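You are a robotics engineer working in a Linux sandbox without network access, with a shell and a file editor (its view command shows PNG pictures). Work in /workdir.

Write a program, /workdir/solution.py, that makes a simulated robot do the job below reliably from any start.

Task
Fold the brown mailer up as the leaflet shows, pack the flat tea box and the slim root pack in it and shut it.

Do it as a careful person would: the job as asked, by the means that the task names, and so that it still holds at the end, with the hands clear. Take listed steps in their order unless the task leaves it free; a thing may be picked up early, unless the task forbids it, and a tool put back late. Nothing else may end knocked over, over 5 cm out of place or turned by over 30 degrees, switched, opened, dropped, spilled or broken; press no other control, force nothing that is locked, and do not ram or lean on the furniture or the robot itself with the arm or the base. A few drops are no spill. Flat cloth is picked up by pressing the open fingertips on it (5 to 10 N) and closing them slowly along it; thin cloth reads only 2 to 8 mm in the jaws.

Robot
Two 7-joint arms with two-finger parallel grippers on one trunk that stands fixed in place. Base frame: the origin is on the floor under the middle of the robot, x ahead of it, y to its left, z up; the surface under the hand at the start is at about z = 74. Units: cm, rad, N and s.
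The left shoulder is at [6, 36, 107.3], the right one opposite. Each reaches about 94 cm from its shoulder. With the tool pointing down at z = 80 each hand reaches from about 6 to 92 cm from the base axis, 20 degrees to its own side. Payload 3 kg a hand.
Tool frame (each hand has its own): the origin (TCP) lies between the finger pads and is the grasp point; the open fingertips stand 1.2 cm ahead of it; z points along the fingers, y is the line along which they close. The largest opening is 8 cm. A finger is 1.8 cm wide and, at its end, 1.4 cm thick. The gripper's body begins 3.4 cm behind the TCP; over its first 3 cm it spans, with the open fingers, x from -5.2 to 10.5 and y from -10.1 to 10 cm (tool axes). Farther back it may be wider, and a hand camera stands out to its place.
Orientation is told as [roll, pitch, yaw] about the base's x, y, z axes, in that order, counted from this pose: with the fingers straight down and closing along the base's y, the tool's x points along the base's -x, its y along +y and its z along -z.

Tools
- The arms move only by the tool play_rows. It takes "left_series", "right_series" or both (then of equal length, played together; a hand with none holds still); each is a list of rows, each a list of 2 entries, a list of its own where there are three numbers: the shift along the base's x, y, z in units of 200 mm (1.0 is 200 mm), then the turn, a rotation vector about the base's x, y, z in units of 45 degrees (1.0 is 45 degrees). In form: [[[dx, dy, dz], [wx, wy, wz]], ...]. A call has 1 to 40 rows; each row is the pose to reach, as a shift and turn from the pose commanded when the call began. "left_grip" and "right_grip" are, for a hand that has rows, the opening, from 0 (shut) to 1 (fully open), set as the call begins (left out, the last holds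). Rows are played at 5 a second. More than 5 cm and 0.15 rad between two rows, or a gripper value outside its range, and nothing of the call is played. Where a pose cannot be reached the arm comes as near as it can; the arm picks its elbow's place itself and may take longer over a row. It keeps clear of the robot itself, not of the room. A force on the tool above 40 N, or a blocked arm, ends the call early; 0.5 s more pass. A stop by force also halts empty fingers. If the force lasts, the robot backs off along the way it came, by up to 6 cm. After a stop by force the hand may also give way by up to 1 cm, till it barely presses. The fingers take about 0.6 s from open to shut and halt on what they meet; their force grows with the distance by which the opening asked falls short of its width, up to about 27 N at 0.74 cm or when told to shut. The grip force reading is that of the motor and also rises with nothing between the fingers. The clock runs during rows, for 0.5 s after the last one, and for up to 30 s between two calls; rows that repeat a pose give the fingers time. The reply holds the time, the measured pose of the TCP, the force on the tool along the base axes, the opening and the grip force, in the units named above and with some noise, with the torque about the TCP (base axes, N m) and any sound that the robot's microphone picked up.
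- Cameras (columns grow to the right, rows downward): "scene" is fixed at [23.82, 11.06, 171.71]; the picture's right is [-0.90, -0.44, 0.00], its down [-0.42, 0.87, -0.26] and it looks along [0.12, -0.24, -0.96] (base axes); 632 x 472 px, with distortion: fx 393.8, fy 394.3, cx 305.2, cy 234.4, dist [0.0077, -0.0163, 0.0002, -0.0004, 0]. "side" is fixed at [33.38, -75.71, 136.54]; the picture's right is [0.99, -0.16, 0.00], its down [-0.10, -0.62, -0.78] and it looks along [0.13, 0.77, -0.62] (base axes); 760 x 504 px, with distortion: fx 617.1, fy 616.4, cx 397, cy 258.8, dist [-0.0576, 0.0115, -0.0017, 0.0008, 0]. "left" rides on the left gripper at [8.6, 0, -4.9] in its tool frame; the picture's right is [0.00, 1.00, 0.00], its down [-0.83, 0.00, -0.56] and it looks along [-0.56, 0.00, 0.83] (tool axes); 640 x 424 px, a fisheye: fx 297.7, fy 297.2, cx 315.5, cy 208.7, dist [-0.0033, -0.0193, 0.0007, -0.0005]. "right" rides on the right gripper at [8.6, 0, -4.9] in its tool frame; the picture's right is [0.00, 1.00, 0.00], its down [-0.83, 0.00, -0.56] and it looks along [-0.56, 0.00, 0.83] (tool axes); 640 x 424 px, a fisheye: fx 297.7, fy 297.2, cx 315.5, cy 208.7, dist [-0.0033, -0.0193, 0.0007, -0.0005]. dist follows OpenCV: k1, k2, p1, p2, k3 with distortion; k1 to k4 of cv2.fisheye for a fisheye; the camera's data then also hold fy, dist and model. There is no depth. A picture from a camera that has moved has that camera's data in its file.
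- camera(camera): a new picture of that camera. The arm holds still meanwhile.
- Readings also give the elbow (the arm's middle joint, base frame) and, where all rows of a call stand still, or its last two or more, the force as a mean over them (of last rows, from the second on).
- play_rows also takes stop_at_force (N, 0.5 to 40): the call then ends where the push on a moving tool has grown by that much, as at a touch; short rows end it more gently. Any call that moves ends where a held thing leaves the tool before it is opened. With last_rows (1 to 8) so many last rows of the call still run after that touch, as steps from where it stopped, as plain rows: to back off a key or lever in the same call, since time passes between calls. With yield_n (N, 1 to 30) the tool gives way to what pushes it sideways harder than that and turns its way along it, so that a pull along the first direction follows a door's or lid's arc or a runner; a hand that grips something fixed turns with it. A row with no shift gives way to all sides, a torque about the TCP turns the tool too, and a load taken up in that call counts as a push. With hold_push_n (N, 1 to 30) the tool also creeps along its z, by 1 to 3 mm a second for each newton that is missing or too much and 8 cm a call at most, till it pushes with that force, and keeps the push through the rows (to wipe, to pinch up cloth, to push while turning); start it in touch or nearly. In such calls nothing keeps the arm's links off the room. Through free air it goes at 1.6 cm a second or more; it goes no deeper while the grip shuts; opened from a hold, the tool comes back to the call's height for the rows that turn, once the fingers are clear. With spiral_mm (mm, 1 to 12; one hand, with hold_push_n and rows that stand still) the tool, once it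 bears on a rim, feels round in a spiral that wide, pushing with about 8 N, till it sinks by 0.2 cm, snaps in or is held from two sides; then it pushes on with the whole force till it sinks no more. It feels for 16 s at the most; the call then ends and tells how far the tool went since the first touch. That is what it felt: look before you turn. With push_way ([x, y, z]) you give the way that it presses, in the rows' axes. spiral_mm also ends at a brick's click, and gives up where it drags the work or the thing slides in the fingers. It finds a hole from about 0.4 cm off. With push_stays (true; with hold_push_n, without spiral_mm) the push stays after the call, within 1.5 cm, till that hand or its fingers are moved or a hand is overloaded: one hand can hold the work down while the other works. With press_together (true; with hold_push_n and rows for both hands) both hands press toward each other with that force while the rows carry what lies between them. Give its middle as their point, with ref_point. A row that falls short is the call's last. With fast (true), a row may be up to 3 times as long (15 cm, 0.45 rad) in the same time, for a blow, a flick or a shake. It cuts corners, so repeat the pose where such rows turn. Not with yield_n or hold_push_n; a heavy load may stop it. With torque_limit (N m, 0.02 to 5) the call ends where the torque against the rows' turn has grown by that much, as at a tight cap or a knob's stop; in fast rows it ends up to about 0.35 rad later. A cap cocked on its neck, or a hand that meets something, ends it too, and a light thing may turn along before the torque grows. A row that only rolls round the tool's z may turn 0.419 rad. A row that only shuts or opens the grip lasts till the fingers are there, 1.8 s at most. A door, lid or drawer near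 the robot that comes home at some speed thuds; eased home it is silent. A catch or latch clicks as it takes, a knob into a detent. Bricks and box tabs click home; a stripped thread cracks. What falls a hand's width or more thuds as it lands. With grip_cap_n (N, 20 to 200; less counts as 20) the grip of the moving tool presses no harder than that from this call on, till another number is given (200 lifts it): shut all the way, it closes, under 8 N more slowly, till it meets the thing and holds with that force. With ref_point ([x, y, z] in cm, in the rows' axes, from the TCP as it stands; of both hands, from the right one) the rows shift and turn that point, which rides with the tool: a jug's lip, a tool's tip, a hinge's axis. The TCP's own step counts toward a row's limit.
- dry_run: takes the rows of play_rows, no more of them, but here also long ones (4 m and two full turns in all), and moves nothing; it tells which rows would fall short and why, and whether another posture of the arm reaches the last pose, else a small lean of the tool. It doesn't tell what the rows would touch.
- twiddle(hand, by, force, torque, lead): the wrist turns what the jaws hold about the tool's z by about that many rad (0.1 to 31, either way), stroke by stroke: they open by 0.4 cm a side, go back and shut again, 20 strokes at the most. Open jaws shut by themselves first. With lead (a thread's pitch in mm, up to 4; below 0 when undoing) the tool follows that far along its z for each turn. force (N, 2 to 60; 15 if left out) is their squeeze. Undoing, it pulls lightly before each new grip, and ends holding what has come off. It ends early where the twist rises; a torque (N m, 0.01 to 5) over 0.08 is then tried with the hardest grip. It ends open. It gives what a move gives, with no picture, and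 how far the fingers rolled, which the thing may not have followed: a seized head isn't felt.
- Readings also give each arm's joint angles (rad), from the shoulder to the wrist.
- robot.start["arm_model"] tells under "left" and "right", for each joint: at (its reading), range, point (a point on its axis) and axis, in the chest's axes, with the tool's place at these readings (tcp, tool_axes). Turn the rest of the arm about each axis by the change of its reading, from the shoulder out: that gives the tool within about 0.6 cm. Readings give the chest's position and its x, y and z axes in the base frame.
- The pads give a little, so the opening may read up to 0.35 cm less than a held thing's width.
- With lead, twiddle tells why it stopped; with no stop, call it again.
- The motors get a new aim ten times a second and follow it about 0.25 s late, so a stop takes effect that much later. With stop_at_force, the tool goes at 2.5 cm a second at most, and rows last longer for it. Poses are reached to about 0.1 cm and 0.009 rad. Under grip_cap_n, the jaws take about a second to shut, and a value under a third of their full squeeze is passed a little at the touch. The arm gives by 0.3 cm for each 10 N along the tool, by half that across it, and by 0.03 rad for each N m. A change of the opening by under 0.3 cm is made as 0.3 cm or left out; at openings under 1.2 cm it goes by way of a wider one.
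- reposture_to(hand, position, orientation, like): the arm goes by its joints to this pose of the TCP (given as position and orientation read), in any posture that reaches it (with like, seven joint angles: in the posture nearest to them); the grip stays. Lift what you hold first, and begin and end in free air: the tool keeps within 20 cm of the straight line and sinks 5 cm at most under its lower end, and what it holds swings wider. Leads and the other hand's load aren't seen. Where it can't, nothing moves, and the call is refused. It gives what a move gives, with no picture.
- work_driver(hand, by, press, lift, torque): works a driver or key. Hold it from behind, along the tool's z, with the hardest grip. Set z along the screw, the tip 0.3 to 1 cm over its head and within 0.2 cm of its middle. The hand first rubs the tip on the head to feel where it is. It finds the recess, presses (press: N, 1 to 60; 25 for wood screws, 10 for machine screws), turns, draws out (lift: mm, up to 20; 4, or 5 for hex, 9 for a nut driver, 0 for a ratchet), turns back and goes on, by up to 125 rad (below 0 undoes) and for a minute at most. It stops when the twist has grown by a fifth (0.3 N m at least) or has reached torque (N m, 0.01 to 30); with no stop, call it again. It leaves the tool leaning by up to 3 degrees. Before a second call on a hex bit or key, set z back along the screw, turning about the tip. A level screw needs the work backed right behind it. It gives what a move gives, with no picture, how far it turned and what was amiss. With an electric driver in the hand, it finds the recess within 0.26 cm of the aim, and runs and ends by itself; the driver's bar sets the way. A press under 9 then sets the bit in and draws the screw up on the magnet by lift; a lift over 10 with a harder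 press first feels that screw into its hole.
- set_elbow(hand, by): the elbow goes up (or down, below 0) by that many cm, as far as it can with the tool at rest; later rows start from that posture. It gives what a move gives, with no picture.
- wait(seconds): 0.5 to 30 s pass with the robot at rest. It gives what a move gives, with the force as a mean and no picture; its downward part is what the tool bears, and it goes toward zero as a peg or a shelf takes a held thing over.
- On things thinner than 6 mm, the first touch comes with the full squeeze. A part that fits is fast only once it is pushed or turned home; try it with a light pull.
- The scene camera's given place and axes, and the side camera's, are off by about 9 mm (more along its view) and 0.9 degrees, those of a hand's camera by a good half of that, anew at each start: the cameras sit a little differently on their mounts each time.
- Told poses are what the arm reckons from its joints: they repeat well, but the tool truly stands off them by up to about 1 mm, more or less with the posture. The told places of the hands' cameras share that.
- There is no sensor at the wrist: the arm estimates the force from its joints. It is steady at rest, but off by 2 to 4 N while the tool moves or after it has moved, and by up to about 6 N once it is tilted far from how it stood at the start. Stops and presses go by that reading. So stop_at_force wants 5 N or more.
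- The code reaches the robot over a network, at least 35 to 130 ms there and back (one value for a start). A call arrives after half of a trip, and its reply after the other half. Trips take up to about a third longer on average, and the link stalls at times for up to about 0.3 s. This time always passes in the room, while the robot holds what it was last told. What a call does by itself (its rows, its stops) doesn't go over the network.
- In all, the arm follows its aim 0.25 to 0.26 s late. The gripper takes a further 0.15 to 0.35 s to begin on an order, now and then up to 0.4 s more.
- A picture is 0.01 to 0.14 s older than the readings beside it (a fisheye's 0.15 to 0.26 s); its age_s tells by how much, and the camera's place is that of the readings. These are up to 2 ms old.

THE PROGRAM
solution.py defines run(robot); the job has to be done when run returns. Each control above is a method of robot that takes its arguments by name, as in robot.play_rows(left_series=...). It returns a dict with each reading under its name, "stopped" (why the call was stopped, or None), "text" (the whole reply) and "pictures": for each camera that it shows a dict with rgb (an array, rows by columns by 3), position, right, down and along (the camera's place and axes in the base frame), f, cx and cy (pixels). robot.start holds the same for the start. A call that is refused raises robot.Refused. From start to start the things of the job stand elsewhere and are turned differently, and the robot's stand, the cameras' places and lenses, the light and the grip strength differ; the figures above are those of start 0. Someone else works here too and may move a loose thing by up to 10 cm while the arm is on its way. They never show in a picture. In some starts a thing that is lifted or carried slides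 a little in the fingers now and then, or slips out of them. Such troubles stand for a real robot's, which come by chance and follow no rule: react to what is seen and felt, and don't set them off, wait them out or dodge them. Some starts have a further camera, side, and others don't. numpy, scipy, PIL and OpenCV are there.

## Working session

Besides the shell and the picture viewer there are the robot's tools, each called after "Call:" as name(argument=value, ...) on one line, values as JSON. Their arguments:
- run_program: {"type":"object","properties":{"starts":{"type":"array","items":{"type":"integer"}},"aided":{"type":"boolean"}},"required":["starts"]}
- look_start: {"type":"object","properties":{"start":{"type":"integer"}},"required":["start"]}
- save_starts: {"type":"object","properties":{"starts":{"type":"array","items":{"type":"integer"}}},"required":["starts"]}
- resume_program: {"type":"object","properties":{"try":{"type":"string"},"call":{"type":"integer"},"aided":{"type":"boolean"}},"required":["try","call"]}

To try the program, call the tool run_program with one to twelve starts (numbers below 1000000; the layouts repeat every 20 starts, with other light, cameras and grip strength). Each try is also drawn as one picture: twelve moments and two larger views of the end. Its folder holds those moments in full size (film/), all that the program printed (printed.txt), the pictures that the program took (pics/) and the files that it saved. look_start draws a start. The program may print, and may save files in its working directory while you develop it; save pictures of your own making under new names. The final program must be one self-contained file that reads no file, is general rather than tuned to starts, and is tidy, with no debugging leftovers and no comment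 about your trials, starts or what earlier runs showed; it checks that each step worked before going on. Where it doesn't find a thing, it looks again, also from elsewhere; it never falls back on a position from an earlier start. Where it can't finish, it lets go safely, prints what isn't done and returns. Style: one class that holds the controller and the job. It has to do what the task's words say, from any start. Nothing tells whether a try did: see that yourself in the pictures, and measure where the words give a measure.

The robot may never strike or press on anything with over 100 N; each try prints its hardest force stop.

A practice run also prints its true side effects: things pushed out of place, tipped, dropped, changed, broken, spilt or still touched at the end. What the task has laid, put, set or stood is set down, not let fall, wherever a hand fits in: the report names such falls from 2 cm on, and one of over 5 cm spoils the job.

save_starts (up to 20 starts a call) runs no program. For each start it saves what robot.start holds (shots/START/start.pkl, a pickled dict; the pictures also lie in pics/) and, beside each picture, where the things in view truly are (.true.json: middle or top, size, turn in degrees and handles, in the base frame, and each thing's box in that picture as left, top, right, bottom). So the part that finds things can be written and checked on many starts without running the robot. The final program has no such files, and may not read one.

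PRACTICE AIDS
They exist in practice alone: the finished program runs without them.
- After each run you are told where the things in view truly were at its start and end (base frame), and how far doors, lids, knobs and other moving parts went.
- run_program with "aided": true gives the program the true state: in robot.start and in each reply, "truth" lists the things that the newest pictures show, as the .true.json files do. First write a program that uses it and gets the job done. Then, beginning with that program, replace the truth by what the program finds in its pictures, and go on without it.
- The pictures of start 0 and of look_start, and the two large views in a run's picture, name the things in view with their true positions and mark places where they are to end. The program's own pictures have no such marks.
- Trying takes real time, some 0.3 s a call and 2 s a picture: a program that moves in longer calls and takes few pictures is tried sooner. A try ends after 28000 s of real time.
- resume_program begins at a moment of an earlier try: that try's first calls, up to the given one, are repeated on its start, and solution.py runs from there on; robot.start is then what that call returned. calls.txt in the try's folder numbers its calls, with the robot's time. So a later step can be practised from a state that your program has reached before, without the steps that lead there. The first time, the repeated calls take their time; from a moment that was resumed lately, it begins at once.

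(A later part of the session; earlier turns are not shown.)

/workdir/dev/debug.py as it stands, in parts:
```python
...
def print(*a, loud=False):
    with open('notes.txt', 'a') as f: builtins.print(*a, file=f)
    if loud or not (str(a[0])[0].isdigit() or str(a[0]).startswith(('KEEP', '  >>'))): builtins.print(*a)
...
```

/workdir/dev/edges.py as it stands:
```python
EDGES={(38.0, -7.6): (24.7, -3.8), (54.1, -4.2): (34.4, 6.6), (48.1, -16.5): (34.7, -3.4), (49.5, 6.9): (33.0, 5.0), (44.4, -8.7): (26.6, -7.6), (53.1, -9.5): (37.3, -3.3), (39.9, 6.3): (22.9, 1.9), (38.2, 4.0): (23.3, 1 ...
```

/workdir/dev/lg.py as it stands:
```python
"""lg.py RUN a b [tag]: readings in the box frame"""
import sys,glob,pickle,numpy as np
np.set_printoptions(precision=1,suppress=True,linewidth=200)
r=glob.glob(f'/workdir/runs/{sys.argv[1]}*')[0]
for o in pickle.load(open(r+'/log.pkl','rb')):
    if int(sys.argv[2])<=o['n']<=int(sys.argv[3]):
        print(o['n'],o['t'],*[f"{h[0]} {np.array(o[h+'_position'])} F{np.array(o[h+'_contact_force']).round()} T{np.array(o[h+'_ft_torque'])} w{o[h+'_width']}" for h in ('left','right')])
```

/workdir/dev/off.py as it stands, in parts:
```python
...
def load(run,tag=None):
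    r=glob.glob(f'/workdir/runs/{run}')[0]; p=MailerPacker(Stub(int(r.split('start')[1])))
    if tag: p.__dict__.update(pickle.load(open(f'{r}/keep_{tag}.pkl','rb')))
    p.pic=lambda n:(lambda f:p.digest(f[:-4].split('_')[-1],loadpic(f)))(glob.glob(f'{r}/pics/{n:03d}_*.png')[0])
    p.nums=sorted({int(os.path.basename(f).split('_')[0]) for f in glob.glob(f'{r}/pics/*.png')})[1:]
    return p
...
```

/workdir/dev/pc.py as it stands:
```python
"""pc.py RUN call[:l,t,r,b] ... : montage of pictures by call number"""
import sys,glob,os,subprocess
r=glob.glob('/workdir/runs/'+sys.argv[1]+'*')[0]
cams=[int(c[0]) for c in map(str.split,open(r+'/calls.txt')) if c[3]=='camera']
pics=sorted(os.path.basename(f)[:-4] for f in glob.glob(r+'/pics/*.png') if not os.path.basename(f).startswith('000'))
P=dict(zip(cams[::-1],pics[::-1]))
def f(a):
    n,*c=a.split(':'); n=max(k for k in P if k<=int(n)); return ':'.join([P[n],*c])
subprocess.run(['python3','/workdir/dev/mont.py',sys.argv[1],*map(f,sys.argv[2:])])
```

View /workdir/v/m.png

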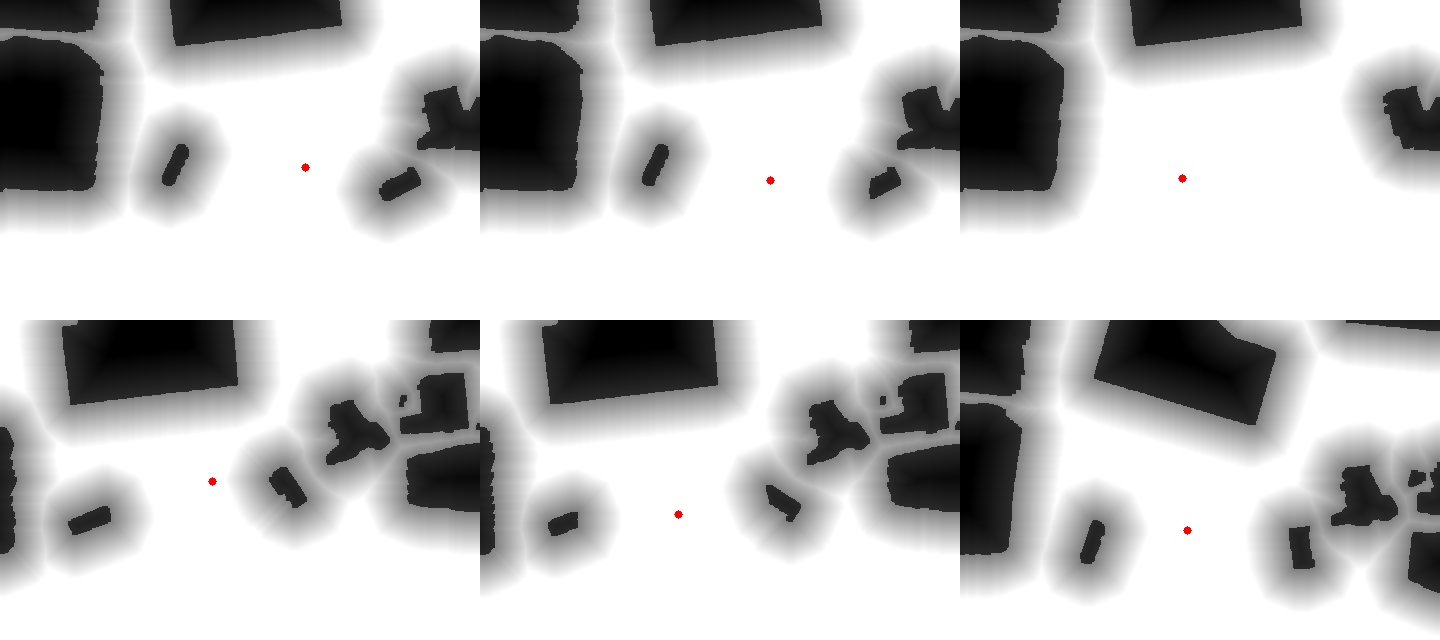

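```bash
cd /workdir && dev/nt 071_start3; dev/nt 071_start9; python3 dev/lg.py 071_start9 29 34
```

```text
28 measured 2 0.001 0 0 -1 1
KEEP 0 28 46.4
40 measured 2 0.001 0 -0 0 1 f40
44 press -0.59 f0 Fl(-4,-4,19)
49 wedged f53 Fl(-2,-1,18)
51 front 28 f138 Lfe-8 Rfe-8 Fl(-3,-1,18) Fr(-1,-6,8)
60 measured 2 0.002 78 -0 0 1 f79 Lfe-1 Rfe-1
KEEP 1 60 120.7
68 offer tilt16 f51
73 creased e(-0.08,-2.53,0.2) tilt61 f114 b-89 l-12 t101
79 press -0.67 f79 b0 l1 t85 Fr(-5,-1,17)
 >> 80 174.0 ['stopped in row 8 (right hand): the force on the tool passed its limit at 41 N (the readings are from after the stop)
fold the back wall and the tuck flap: an arm was held up
81 trouble e(0.05,-0.52,0.2) b4 t65
92 measured 2 0.009 75 4 -3 36 tilt6 b-8 l-3 t57
EXC ['rest_of_job:1109', 'see_through:1104', 'see_through:1027', 'attempt:1010', 'act:1102'] ValueError: no retry fold the back wall and the tuck flap
29 measured 2 0.003 0 0 -0 -0
KEEP 0 29 46.6
 >> 32 54.9 ['stopped in row 9 (right hand): the force on the tool passed its limit at 46 N (the readings are from after the stop)
stand the front wall up: an arm was held up
33 trouble e(2.54,-1.84,-1.5) Fl(-6,0,3) Fr(6,2,-1)
43 measured 2 0.003 1 1 -2 -1 f40
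EXC ['rest_of_job:1109', 'see_through:1104', 'see_through:1027', 'attempt:1010', 'act:1102'] ValueError: no retry stand the front wall up
30 50.9 l [52.5  8.2 76.5] F[ 1. -1.  1.] T[-0.   0.1  0.1] w0.0 r [ 41.7 -12.7  76.4] F[ 0. -1.  0.] T[-0.1 -0.1  0.2] w0.0
31 52.5 l [52.5  8.2 75.3] F[1. 1. 1.] T[-0.1  0.1  0.2] w0.0 r [ 41.8 -12.7  75.3] F[ 1. -2.  0.] T[-0.   0.1  0.2] w0.0
32 54.9 l [49.   5.4 75.4] F[3. 5. 3.] T[0.  0.  0.1] w0.0 r [ 39.2 -14.9  75.4] F[-2. -6. -1.] T[0.1 0.1 0. ] w0.94
34 57.0 l [49.3  5.8 75.3] F[ 6. 11.  2.] T[ 0.1 -0.2  0.3] w2.22 r [ 39.2 -14.9  75.2] F[-5. -9.  3.] T[-0.1  0.2  0.1] w0.0
```

```bash
cd /workdir && grep -n "left the tool" runs/063*/notes.txt runs/071*/notes.txt | cut -c1-130; python3 - <<'E'
import pickle,glob,re
for r in glob.glob('/workdir/runs/063_start7'):
    L={o['n']:o for o in pickle.load(open(r+'/log.pkl','rb'))}
    for n,o in L.items():
        if o.get('stopped'): 
            for k in (n-2,n-1,n,n+1):
                if k in L: print(k,L[k]['t'],L[k]['left_position'],L[k]['left_width'],L[k]['left_grasp_force'],L[k]['right_position'],L[k]['right_width'],L[k]['right_grasp_force'])
L={o['n']:o for o in pickle.load(open('/workdir/runs/071_start9/log.pkl','rb'))}
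print(L[31]['right_grasp_force'],L[32]['right_grasp_force'],L[32]['left_grasp_force'])
E
sed -n 1,200p dev/post.py | cut -c1-220; grep -n "patch" dev/fake.py
```

```text
runs/063_start0/notes.txt:28:  >> 142 292.7 ['stopped in row 6 (right hand): the held thing left the tool; the commanded pose is n
runs/063_start0/notes.txt:31:  >> 146 296.4 ['heard: click', 'stopped in row 4 (right hand): the held thing left the tool; the com
runs/063_start0/notes.txt:49:  >> 200 389.8 ['stopped in row 4 (left hand): the held thing left the tool; the commanded pose is no
runs/063_start14/notes.txt:34:  >> 155 311.6 ['stopped in row 6 (right hand): the held thing left the tool; the commanded pose is 
runs/063_start14/notes.txt:54:  >> 211 408.6 ['stopped in row 4 (left hand): the held thing left the tool; the commanded pose is n
runs/063_start7/notes.txt:34:  >> 154 321.8 ['stopped in row 6 (left hand): the held thing left the tool; the commanded pose is no
runs/063_start7/notes.txt:54:  >> 210 421.5 ['stopped in row 4 (right hand): the held thing left the tool; the commanded pose is n
runs/063_start7/notes.txt:71:  >> 257 497.5 ['stopped in row 7 (left hand): the held thing left the tool; the commanded pose is no
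runs/071_start13/notes.txt:30:  >> 146 301.0 ['stopped in row 4 (left hand): the held thing left the tool; the commanded pose is n
runs/071_start2/notes.txt:31:  >> 146 305.2 ['stopped in row 4 (right hand): the held thing left the tool; the commanded pose is n
runs/071_start6/notes.txt:28:  >> 142 305.0 ['stopped in row 6 (left hand): the held thing left the tool; the commanded pose is no
runs/071_start6/notes.txt:31:  >> 146 308.2 ['stopped in row 4 (left hand): the held thing left the tool; the commanded pose is no
runs/071_start6/notes.txt:51:  >> 202 406.9 ['heard: click', 'stopped in row 4 (right hand): the held thing left the tool; the com
40 75.5 [47.04, 40.0, 101.0] 7.99 0.1 [21.42, 8.59, 79.05] 0.0 30.3
41 79.8 [34.24, 3.21, 76.29] 0.0 30.1 [21.41, 8.6, 79.06] 0.0 30.4
42 81.2 [34.27, 3.19, 75.9] 0.0 30.2 [21.42, 8.59, 79.06] 0.0 30.7
43 82.9 [34.27, 3.23, 75.86] 0.0 30.7 [21.4, 8.59, 79.06] 0.0 30.4
75 163.1 [40.79, 11.66, 77.24] 0.27 38.9 [41.87, -14.53, 83.0] 2.97 0.0
76 168.1 [40.8, 11.59, 77.26] 0.27 38.9 [40.01, -9.06, 76.35] 0.0 30.0
77 169.8 [40.78, 11.7, 77.22] 0.27 39.3 [40.03, -9.1, 75.83] 0.0 30.7
78 171.4 [40.78, 11.73, 77.23] 0.27 39.0 [40.02, -9.11, 75.71] 0.0 30.1
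152 320.0 [41.18, 7.55, 76.78] 1.19 6.2 [41.22, -5.51, 81.32] 7.99 0.6
154 321.8 [41.13, 7.68, 76.79] 0.92 38.8 [41.21, -5.49, 81.33] 7.99 0.2
208 420.2 [36.29, 4.15, 78.88] 0.3 38.8 [41.28, -7.55, 77.26] 1.7 9.0
210 421.5 [36.31, 4.2, 78.87] 0.3 39.2 [41.33, -7.76, 77.21] 1.08 1.1
255 495.1 [42.22, 33.53, 76.09] 4.54 18.1 [46.99, -39.97, 101.03] 7.99 0.2
257 497.5 [41.87, 23.41, 84.08] 3.08 0.1 [46.95, -39.95, 101.05] 7.99 0.0
258 500.4 [41.16, -0.31, 84.14] 0.0 10.5 [46.97, -39.95, 101.04] 7.99 0.0
260 504.0 [42.19, 33.54, 79.04] 0.0 10.9 [46.94, -39.96, 101.05] 7.99 0.1
261 505.9 [42.26, 33.48, 77.02] 0.0 10.6 [46.96, -39.95, 101.04] 7.99 0.0
26.9 0.0 28.5
"""vectorised kinematic check. post.py [scan] [rand] [layouts]"""
import sys,os; os.environ['OMP_NUM_THREADS']='1'; sys.path.insert(0,'/workdir/dev')
import fake
from fake import *
SKIP=('f','move','go','settle','rise','back_off','both','bend','let_go','take_hold','press_down','pinch','approach','<genexpr>','<listcomp>','one','trial','<module>','attempt')
def label():
    f=sys._getframe(1); st=[]
    while f:
        if f.f_code.co_filename=='solution.py' and f.f_code.co_name not in SKIP: st.append(f'{f.f_code.co_name}:{f.f_lineno}')
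        f=f.f_back
    return st[0] if not st[0].startswith(('park','overview')) else st[0].split(':')[0]+'@'+st[-1]
class Rec:
    Refused=KeyError
    def __init__(s,n):
        s.start=pickle.load(open(f'/workdir/shots/{n%20}/start.pkl','rb')); s.s=dict(s.start); s.s['text']='t: click'; s.bad=s.ev=[]
        s.cur={h:(np.array(s.s[h+'_position']),lib.R0) for h in SIDES}
    rows=Fake.rows; camera=Fake.camera; wait=Fake.wait
    def play_rows(s,**a):
        s.s=dict(s.s); s.s['stopped']='x' if 'stop_at_force' in a else None; lab=label()
        P={h:s.rows(h,a[h+'_series']) for h in SIDES if h+'_series' in a}; n=len(next(iter(P.values()))[0]); assert n<=40
        M={h:R.as_matrix()@lib.R0 for h,(p,R) in P.items()}
        for i in range(n):
            if i and all(a[h+'_series'][i]==a[h+'_series'][i-1] for h in P): continue
            s.cur={**s.cur,**{h:(P[h][0][i],M[h][i]) for h in P}}; s.ev.append((lab,s.cur,{},tuple(P)))
        for h,(p,R) in P.items():
            s.s[h+'_position']=list(p[-1]+[0,0,.9*('stop_at_force' in a)]); s.s[h+'_orientation']=list(R[-1].as_euler('xyz'))
            if h+'_grip' in a: s.s[h+'_width']=4.7 if a.get('grip_cap_n')==20 else max(.29,a[h+'_grip']*8)
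        s.s['t']=round(s.s['t']+.5+n*.2,1); return s.s
    def reposture_to(s,hand,position,orientation,like=None):
        s.cur={**s.cur,hand:(np.array(position),Rotation.from_euler('xyz',orientation).as_matrix()@lib.R0)}; s.ev.append((label(),s.cur,{hand:like},(hand,)))
        s.s={**s.s,hand+'_position':list(position),hand+'_orientation':list(orientation),'t':s.s['t']+4}; return s.s
    def dry_run(s,**a):
        h=list(a)[0][:-7]; p,R=s.rows(h,a[h+'_series']); H=HP@(R[-1].as_matrix()@lib.R0).T+p[-1]; w=p[-1]-(R[-1].as_matrix()@lib.R0)[:,2]*24
        return {h+' hand would fall short':((H[:,0]<16.5)&(H[:,2]<74.8)).any()}
fake.Fake=Rec
def fk(a,q):
    R=np.tile(np.eye(3),(len(q),1,1)); t=np.zeros((len(q),3)); P=[];A=[]; d=q-a.q0; S=np.sin(d); C=1-np.cos(d)
    for i,(p,x) in enumerate(zip(a.pt,a.ax)):
        K=np.array([[0,-x[2],x[1]],[x[2],0,-x[0]],[-x[1],x[0],0]]); P.append(R@p+t); A.append(R@x)
        R=R@(np.eye(3)+S[:,i,None,None]*K+C[:,i,None,None]*(K@K)); t=P[-1]-R@p
    return R@a.tcp+t,R@a.R,np.stack(P,1),np.stack(A,1)
def ik(a,q,p,R,it):
    for i in range(it+1):
        x,X,P,A=fk(a,q); e=np.c_[(p-x)/30,Rotation.from_matrix(R@X.swapaxes(1,2)).as_rotvec() if it>5 else np.cross(X,R,axis=1).sum(2)/2]
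        if i==it: break
        J=np.concatenate([np.cross(A,x[:,None]-P)/30,A],2)
        for k in range(2):
            dq=(J@np.linalg.solve(J.swapaxes(1,2)@J+1e-3*np.eye(6),e[...,None]))[...,0]
            lock=((q<=a.lo)&(dq<0))|((q>=a.hi)&(dq>0))
            if not lock.any(): break
            J=J*~lock[...,None]
        q=np.clip(q+dq*np.minimum(1,.3/(np.abs(dq).max(1,keepdims=True)+1e-9)),a.lo,a.hi)
    return q,30*(np.linalg.norm(e[:,:3],axis=1)+np.linalg.norm(e[:,3:],axis=1)),(x,X,P,A)
RAD=np.array([6.5]*8+[5.6]*4+[3.6]*6+[4.7]*4+[4.5]*3+[4.6]*5)
def bodies(a,x,R,P,A):
    P=P.swapaxes(0,1); A=A.swapaxes(0,1); d=A[4]; sg=A[5]*a.sg; z=R[...,2]; w=x-z*((x-P[4])*z).sum(1,keepdims=True); L=np.linspace
    return np.concatenate([L(P[1],P[2],5),L(P[3]-6*A[3],P[3]+6*A[3],3),L(P[4]-38.4*d,P[4]-23*d,4),L(P[4]-20*d+4*sg,P[4]-5*d+9.5*sg,6),L(P[4]-sg,P[4]+8.8*sg,4),L(P[4],w,3),L(w-4*z,w+7*z,5)]).swapaxes(0,1)
ARM={h:kin.Arm(h) for h in SIDES}
for h,a in ARM.items():
    a.sg=np.sign(a.ax[5][1])*SIDES[h]; a.flip=np.sign(a.ax[4]@(a.pt[4]-a.pt[3]))
def swivel(a,q):
    x,X,P,A=a.fk(q); u=P[4]-P[1]; u/=np.linalg.norm(u); e=P[3]-P[1]; up=np.array([0,0,1.])-u[2]*u; up/=np.linalg.norm(up)
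    return np.degrees(np.arctan2(e@np.cross(u,up),e@up))
def family(p,R,angles):
    a=ARM['right']; q,_=a.ik(np.array([-.9,-.45,.7,2.55,.4,.9,-1.8]),p,R,0,30); out=[]; prev=np.array([1,0,-1,0,0,0,0.])
    for t in angles:
        while swivel(a,q)<t:
            x,X,P,A=a.fk(q); n=np.linalg.svd(np.r_[np.cross(A,x-P).T/30,A.T])[2][-1]; n*=np.sign(swivel(a,q+.01*n)-swivel(a,q)); q,_=a.ik(q+.02*n,p,R,0,2)
        out.append(q)
    return np.array(out)
def track(E,h,angles):
    a=ARM[h]; L=len(E); K=len(angles) if angles else 1; N=max(map(len,E)); q=np.tile(a.q0,(L*K,1)); O={k:[] for k in 'q e B x R'.split()}; fam=None
    for i in range(N):
        ev=[e[min(i,len(e)-1)] for e in E]; p=np.repeat([e[1][h][0] for e in ev],K,0); R=np.repeat([e[1][h][1] for e in ev],K,0); it=3 if i else 30
        for l,e in enumerate(ev):
            if h in e[2] and i<len(E[l]):
                if angles and fam is None: m=np.diag([1,SIDES[h],1]); fam=family(m@e[1][h][0],m@e[1][h][1]@m,[-15,-10,-5,0,5,10,15,20]+angles); fam[8:]=fam[8:]*[1,-1,1,1,1,1,1]+[-np.pi,0,np.pi,0,0,0,0]; h=='right' and 'v
                q[l*K:l*K+K]=(fam[8:] if e[2][h][0]<-1 else fam[:8]) if angles else e[2][h]; it=12
        q,er,(x,X,P,A)=ik(a,q,p,R,it); A[:,4]*=a.flip
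        for k,v in zip(O,(q.copy(),er,bodies(a,x,X,P,A),x,X)): O[k].append(np.float32(v))
    return {k:np.array(v).reshape(N,L,K,*v[0].shape[1:]) for k,v in O.items()}
def boxd(pts,x,R):
    d=np.abs(((pts-x[...,None,:])@R)[...,None,:]-np.float32(HB.mean(2)))-np.float32(HB[...,1]-HB[...,0])/2
    return (np.linalg.norm(np.maximum(d,0),axis=-1)+np.minimum(d.max(-1),0)).min(-1)
def rec(n):
    out=sys.stdout; sys.stdout=open(os.devnull,'w'); r=fake.one(n); sys.stdout=out; return r
def metrics(z):
    l,T,leaf,n=z; M={}
    for h in SIDES:
        t={k:v for k,v in T[h].items()}; a=ARM[h]; m=np.minimum(t['q']-a.lo,a.hi-t['q']); H=np.float32(lib.HULL)@t['R'].swapaxes(-1,-2)+t['x'][...,None,:]
        M[h[0]+' lim']=np.where(t['e']>.3,-t['e'],m.min(-1)),m.argmin(-1)+1
        pts=np.concatenate([t['B'],H],-2); r=np.r_[RAD,[0]*H.shape[-2]]
        d=H[...,2]-74; M[h[0]+' hull']=d.min(-1),d.argmin(-1)
        d=t['B'][...,2]-RAD-74; M[h[0]+' low']=d.min(-1),d.argmin(-1)
        d=np.linalg.norm(np.maximum(np.abs(apply(leaf,pts))-[20,.3,14.5],0),axis=-1)-r; M[h[0]+' leaf']=d.min(-1),d.argmin(-1)
    A,B=T['left'],T['right']; I=slice(12,None)
    D=(np.linalg.norm(A['B'][...,I,None,:]-B['B'][...,None,I,:],axis=-1)-RAD[I,None]-RAD[I]).min((-1,-2))
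    G=np.stack([D,(boxd(A['B'][...,I,:],B['x'],B['R'])-RAD[I]).min(-1),(boxd(B['B'][...,I,:],A['x'],A['R'])-RAD[I]).min(-1)]); M['gap']=G.min(0),G.argmin(0)
    if D.shape[1]==1:
        near=np.linalg.norm(A['x']-B['x'],axis=-1)<26; g=np.full(D.shape,9.)
        g[near]=np.minimum(*[boxd(np.float32(HP)@u['R'][near].swapaxes(-1,-2)+u['x'][near][:,None],v['x'][near],v['R'][near]).min(-1) for u,v in ((A,B),(B,A))]); M['hands']=g,np.int8(g*0)
    return M
LIM={'lim':.1,'hull':1.5,'low':3,'leaf':3,'gap':1.5,'hands':.5}
if __name__=='__main__':
    from multiprocessing import Pool
    N=[int(a) for a in sys.argv[1:] if a.isdigit()] or (list(range(20,60)) if 'rand' in sys.argv else list(range(20))); angles=[45,55,60,65,70,75,80,85] if 'scan' in sys.argv else None
    pool=Pool(2); res=pool.map(rec,N); E=[r[0] for r in res]; print('time',res[0][1][-1]['t'],'calls',res[0][1][-1]['n'])
    T=dict(zip(SIDES,pool.starmap(track,[(E,h,angles) for h in SIDES])))
    MM=pool.map(metrics,[(l,{h:{k:v[:len(E[l]),l] for k,v in T[h].items()} for h in SIDES},res[l][3],N[l]) for l in range(len(N))])
    pickle.dump((N,E,{h:T[h]['q'] for h in SIDES},[r[2] for r in res]),open('/tmp/post.pkl','wb')); W={}
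    for l,M in enumerate(MM):
        labs=np.array([e[0].split(':')[0] if angles else e[0] for e in E[l]]); mv={h[0]:np.array([h in e[3] for e in E[l]]) for h in SIDES}
        for lab in dict.fromkeys(labs):
            for k,(v,i) in M.items():
                sel=(labs==lab)&(mv[k[0]] if k[1]==' ' else True)
                if sel.any(): j=v[sel].argmin(0); W.setdefault((str(lab),k),[]).append((v[sel].min(0),i[sel][j,range(len(j))],N[l]))
    for (lab,k),L in W.items():
        V=np.array([x[0] for x in L]); lim=LIM[k.split()[-1]]
        if V.min()>=lim: continue
        if angles: print(f'{lab[:22]:22s}{k:8s}',' '.join(f'{max(v,-9.9):5.2f}/{L[j][1][c]:<2d}' if v<lim else '   .    ' for c,(v,j) in enumerate(zip(V.min(0),V.argmin(0)))))
        else: print(lab,k,f'x{(V<lim).sum()}',' '.join(f'{L[j][2]}:{V[j,0]:.2f}/{L[j][1][0]}' for j in V[:,0].argsort()[:3] if V[j,0]<lim))
91:        def patch(s,*a): return 0
```

```bash
cd /workdir && grep -n ">> 148" runs/071_start2/notes.txt; python3 dev/pc.py 071_start2 141 145 147 158; sed -i 's/def patch(s,\*a): return 0/def patch(s,*a): return np.zeros((2,2,2))/' dev/fake.py; sed -n 70,120p dev/fake.py | cut -c1-240
```

```text
33:  >> 148 306.3 ['stopped in row 2 (left hand): the force on the tool passed its limit at 40 N (the readings are from after the stop); the commanded pose is now the mea']
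        s.s={**s.s,hand+'_position':position,hand+'_orientation':orientation,hand+'_joint angles':s.q[hand]}; return s.s
    def camera(s,camera): return {'pictures':{camera:s.start['pictures'][camera]}}
    def dry_run(s,right_series):
        q=s.q['right']; p,R=s.rows('right',right_series)
        for i in range(len(p)): q,e=s.arm['right'].ik(q,p[i],R[i].as_matrix()@lib.R0,gain=0,it=30)
        return {'right hand would fall short':e>.3 or trunk(body(s.arm['right'],q))<0}
    def wait(s,seconds): return s.s
def one(n):
    T=truth(n); m=T['brown mailer']; ex,ey=EDGES[tuple(m['centre'][:2])]; bench=shift(ex,0,74)@turn(z=ey-90); F=Fake(n)
    lf=T.get('leaflet') or {'centre':[ex+52,m['centre'][1],87.3],'yaw':ey-90}
    F.leaf=np.linalg.inv(shift(*lf['centre'])@turn(z=lf['yaw'])@turn(x=-28))
    P={k:shift(*T[t]['centre'])@turn(z=T[t]['yaw']) for k,t in (('root pack','slim root pack'),('tea box','flat tea box'))}
    room=np.min([(np.abs(apply(np.linalg.inv(P[k]),GRID)[...,:2])-np.array(GOODS[k])/2).max(2) for k in P]+[37-apply(np.linalg.inv(bench),GRID)[...,1]],0).astype(np.float32)
    class D(Debug):
        quiet=True
        def look(s,c): return {'camera':c}
        def search(s,v,*a):
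            if s.bench is None: s.state.update(x=m['centre'][0],y=m['centre'][1],yaw=m['yaw'])
        def fit(s,*a,**k): return 500
        def in_sight(s,*a): return True
        def measure(s,v,folds): s.state.update(folds)
        def patch(s,*a): return np.zeros((2,2,2))
        def track(s,v,k,poses,*a):
            return poses[0] if len(poses)<2 else s.box
        def ground(s,*a): return 0
        def find_edge(s,*a): return bench
        def map_room(s,*a): s.room=room
        def find_good(s,v,k): return P[k]
        def keep(s,t): s.marks=getattr(s,'marks',[])+[(round(s.state['x']),round(s.state['y']))]
    for k,v in OVER.items(): setattr(D,k,v)
    d=D(F); trial(d); return F.bad,d.robot.log,d.marks,F.leaf
OVER={}
if __name__=='__main__':
    from multiprocessing import Pool
    N=[int(a) for a in sys.argv[1:] if a.isdigit()] or list(range(20))
    out=sys.stdout; sys.stdout=open(os.devnull,'w'); res=Pool(2).map(one,N); sys.stdout=out
    pickle.dump(dict(zip(N,res)),open('/tmp/fake.pkl','wb'))
    for k in sorted({k for r in res for k in r[0]},key=lambda k:int(k[0].split(':')[1])):
        L=sorted((r[0][k],n) for n,r in zip(N,res) if k in r[0])
        print(*k,f'x{len(L)}',' '.join(f'{n}:{v:.1f}{i}' for (v,i),n in L[:3]))
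```

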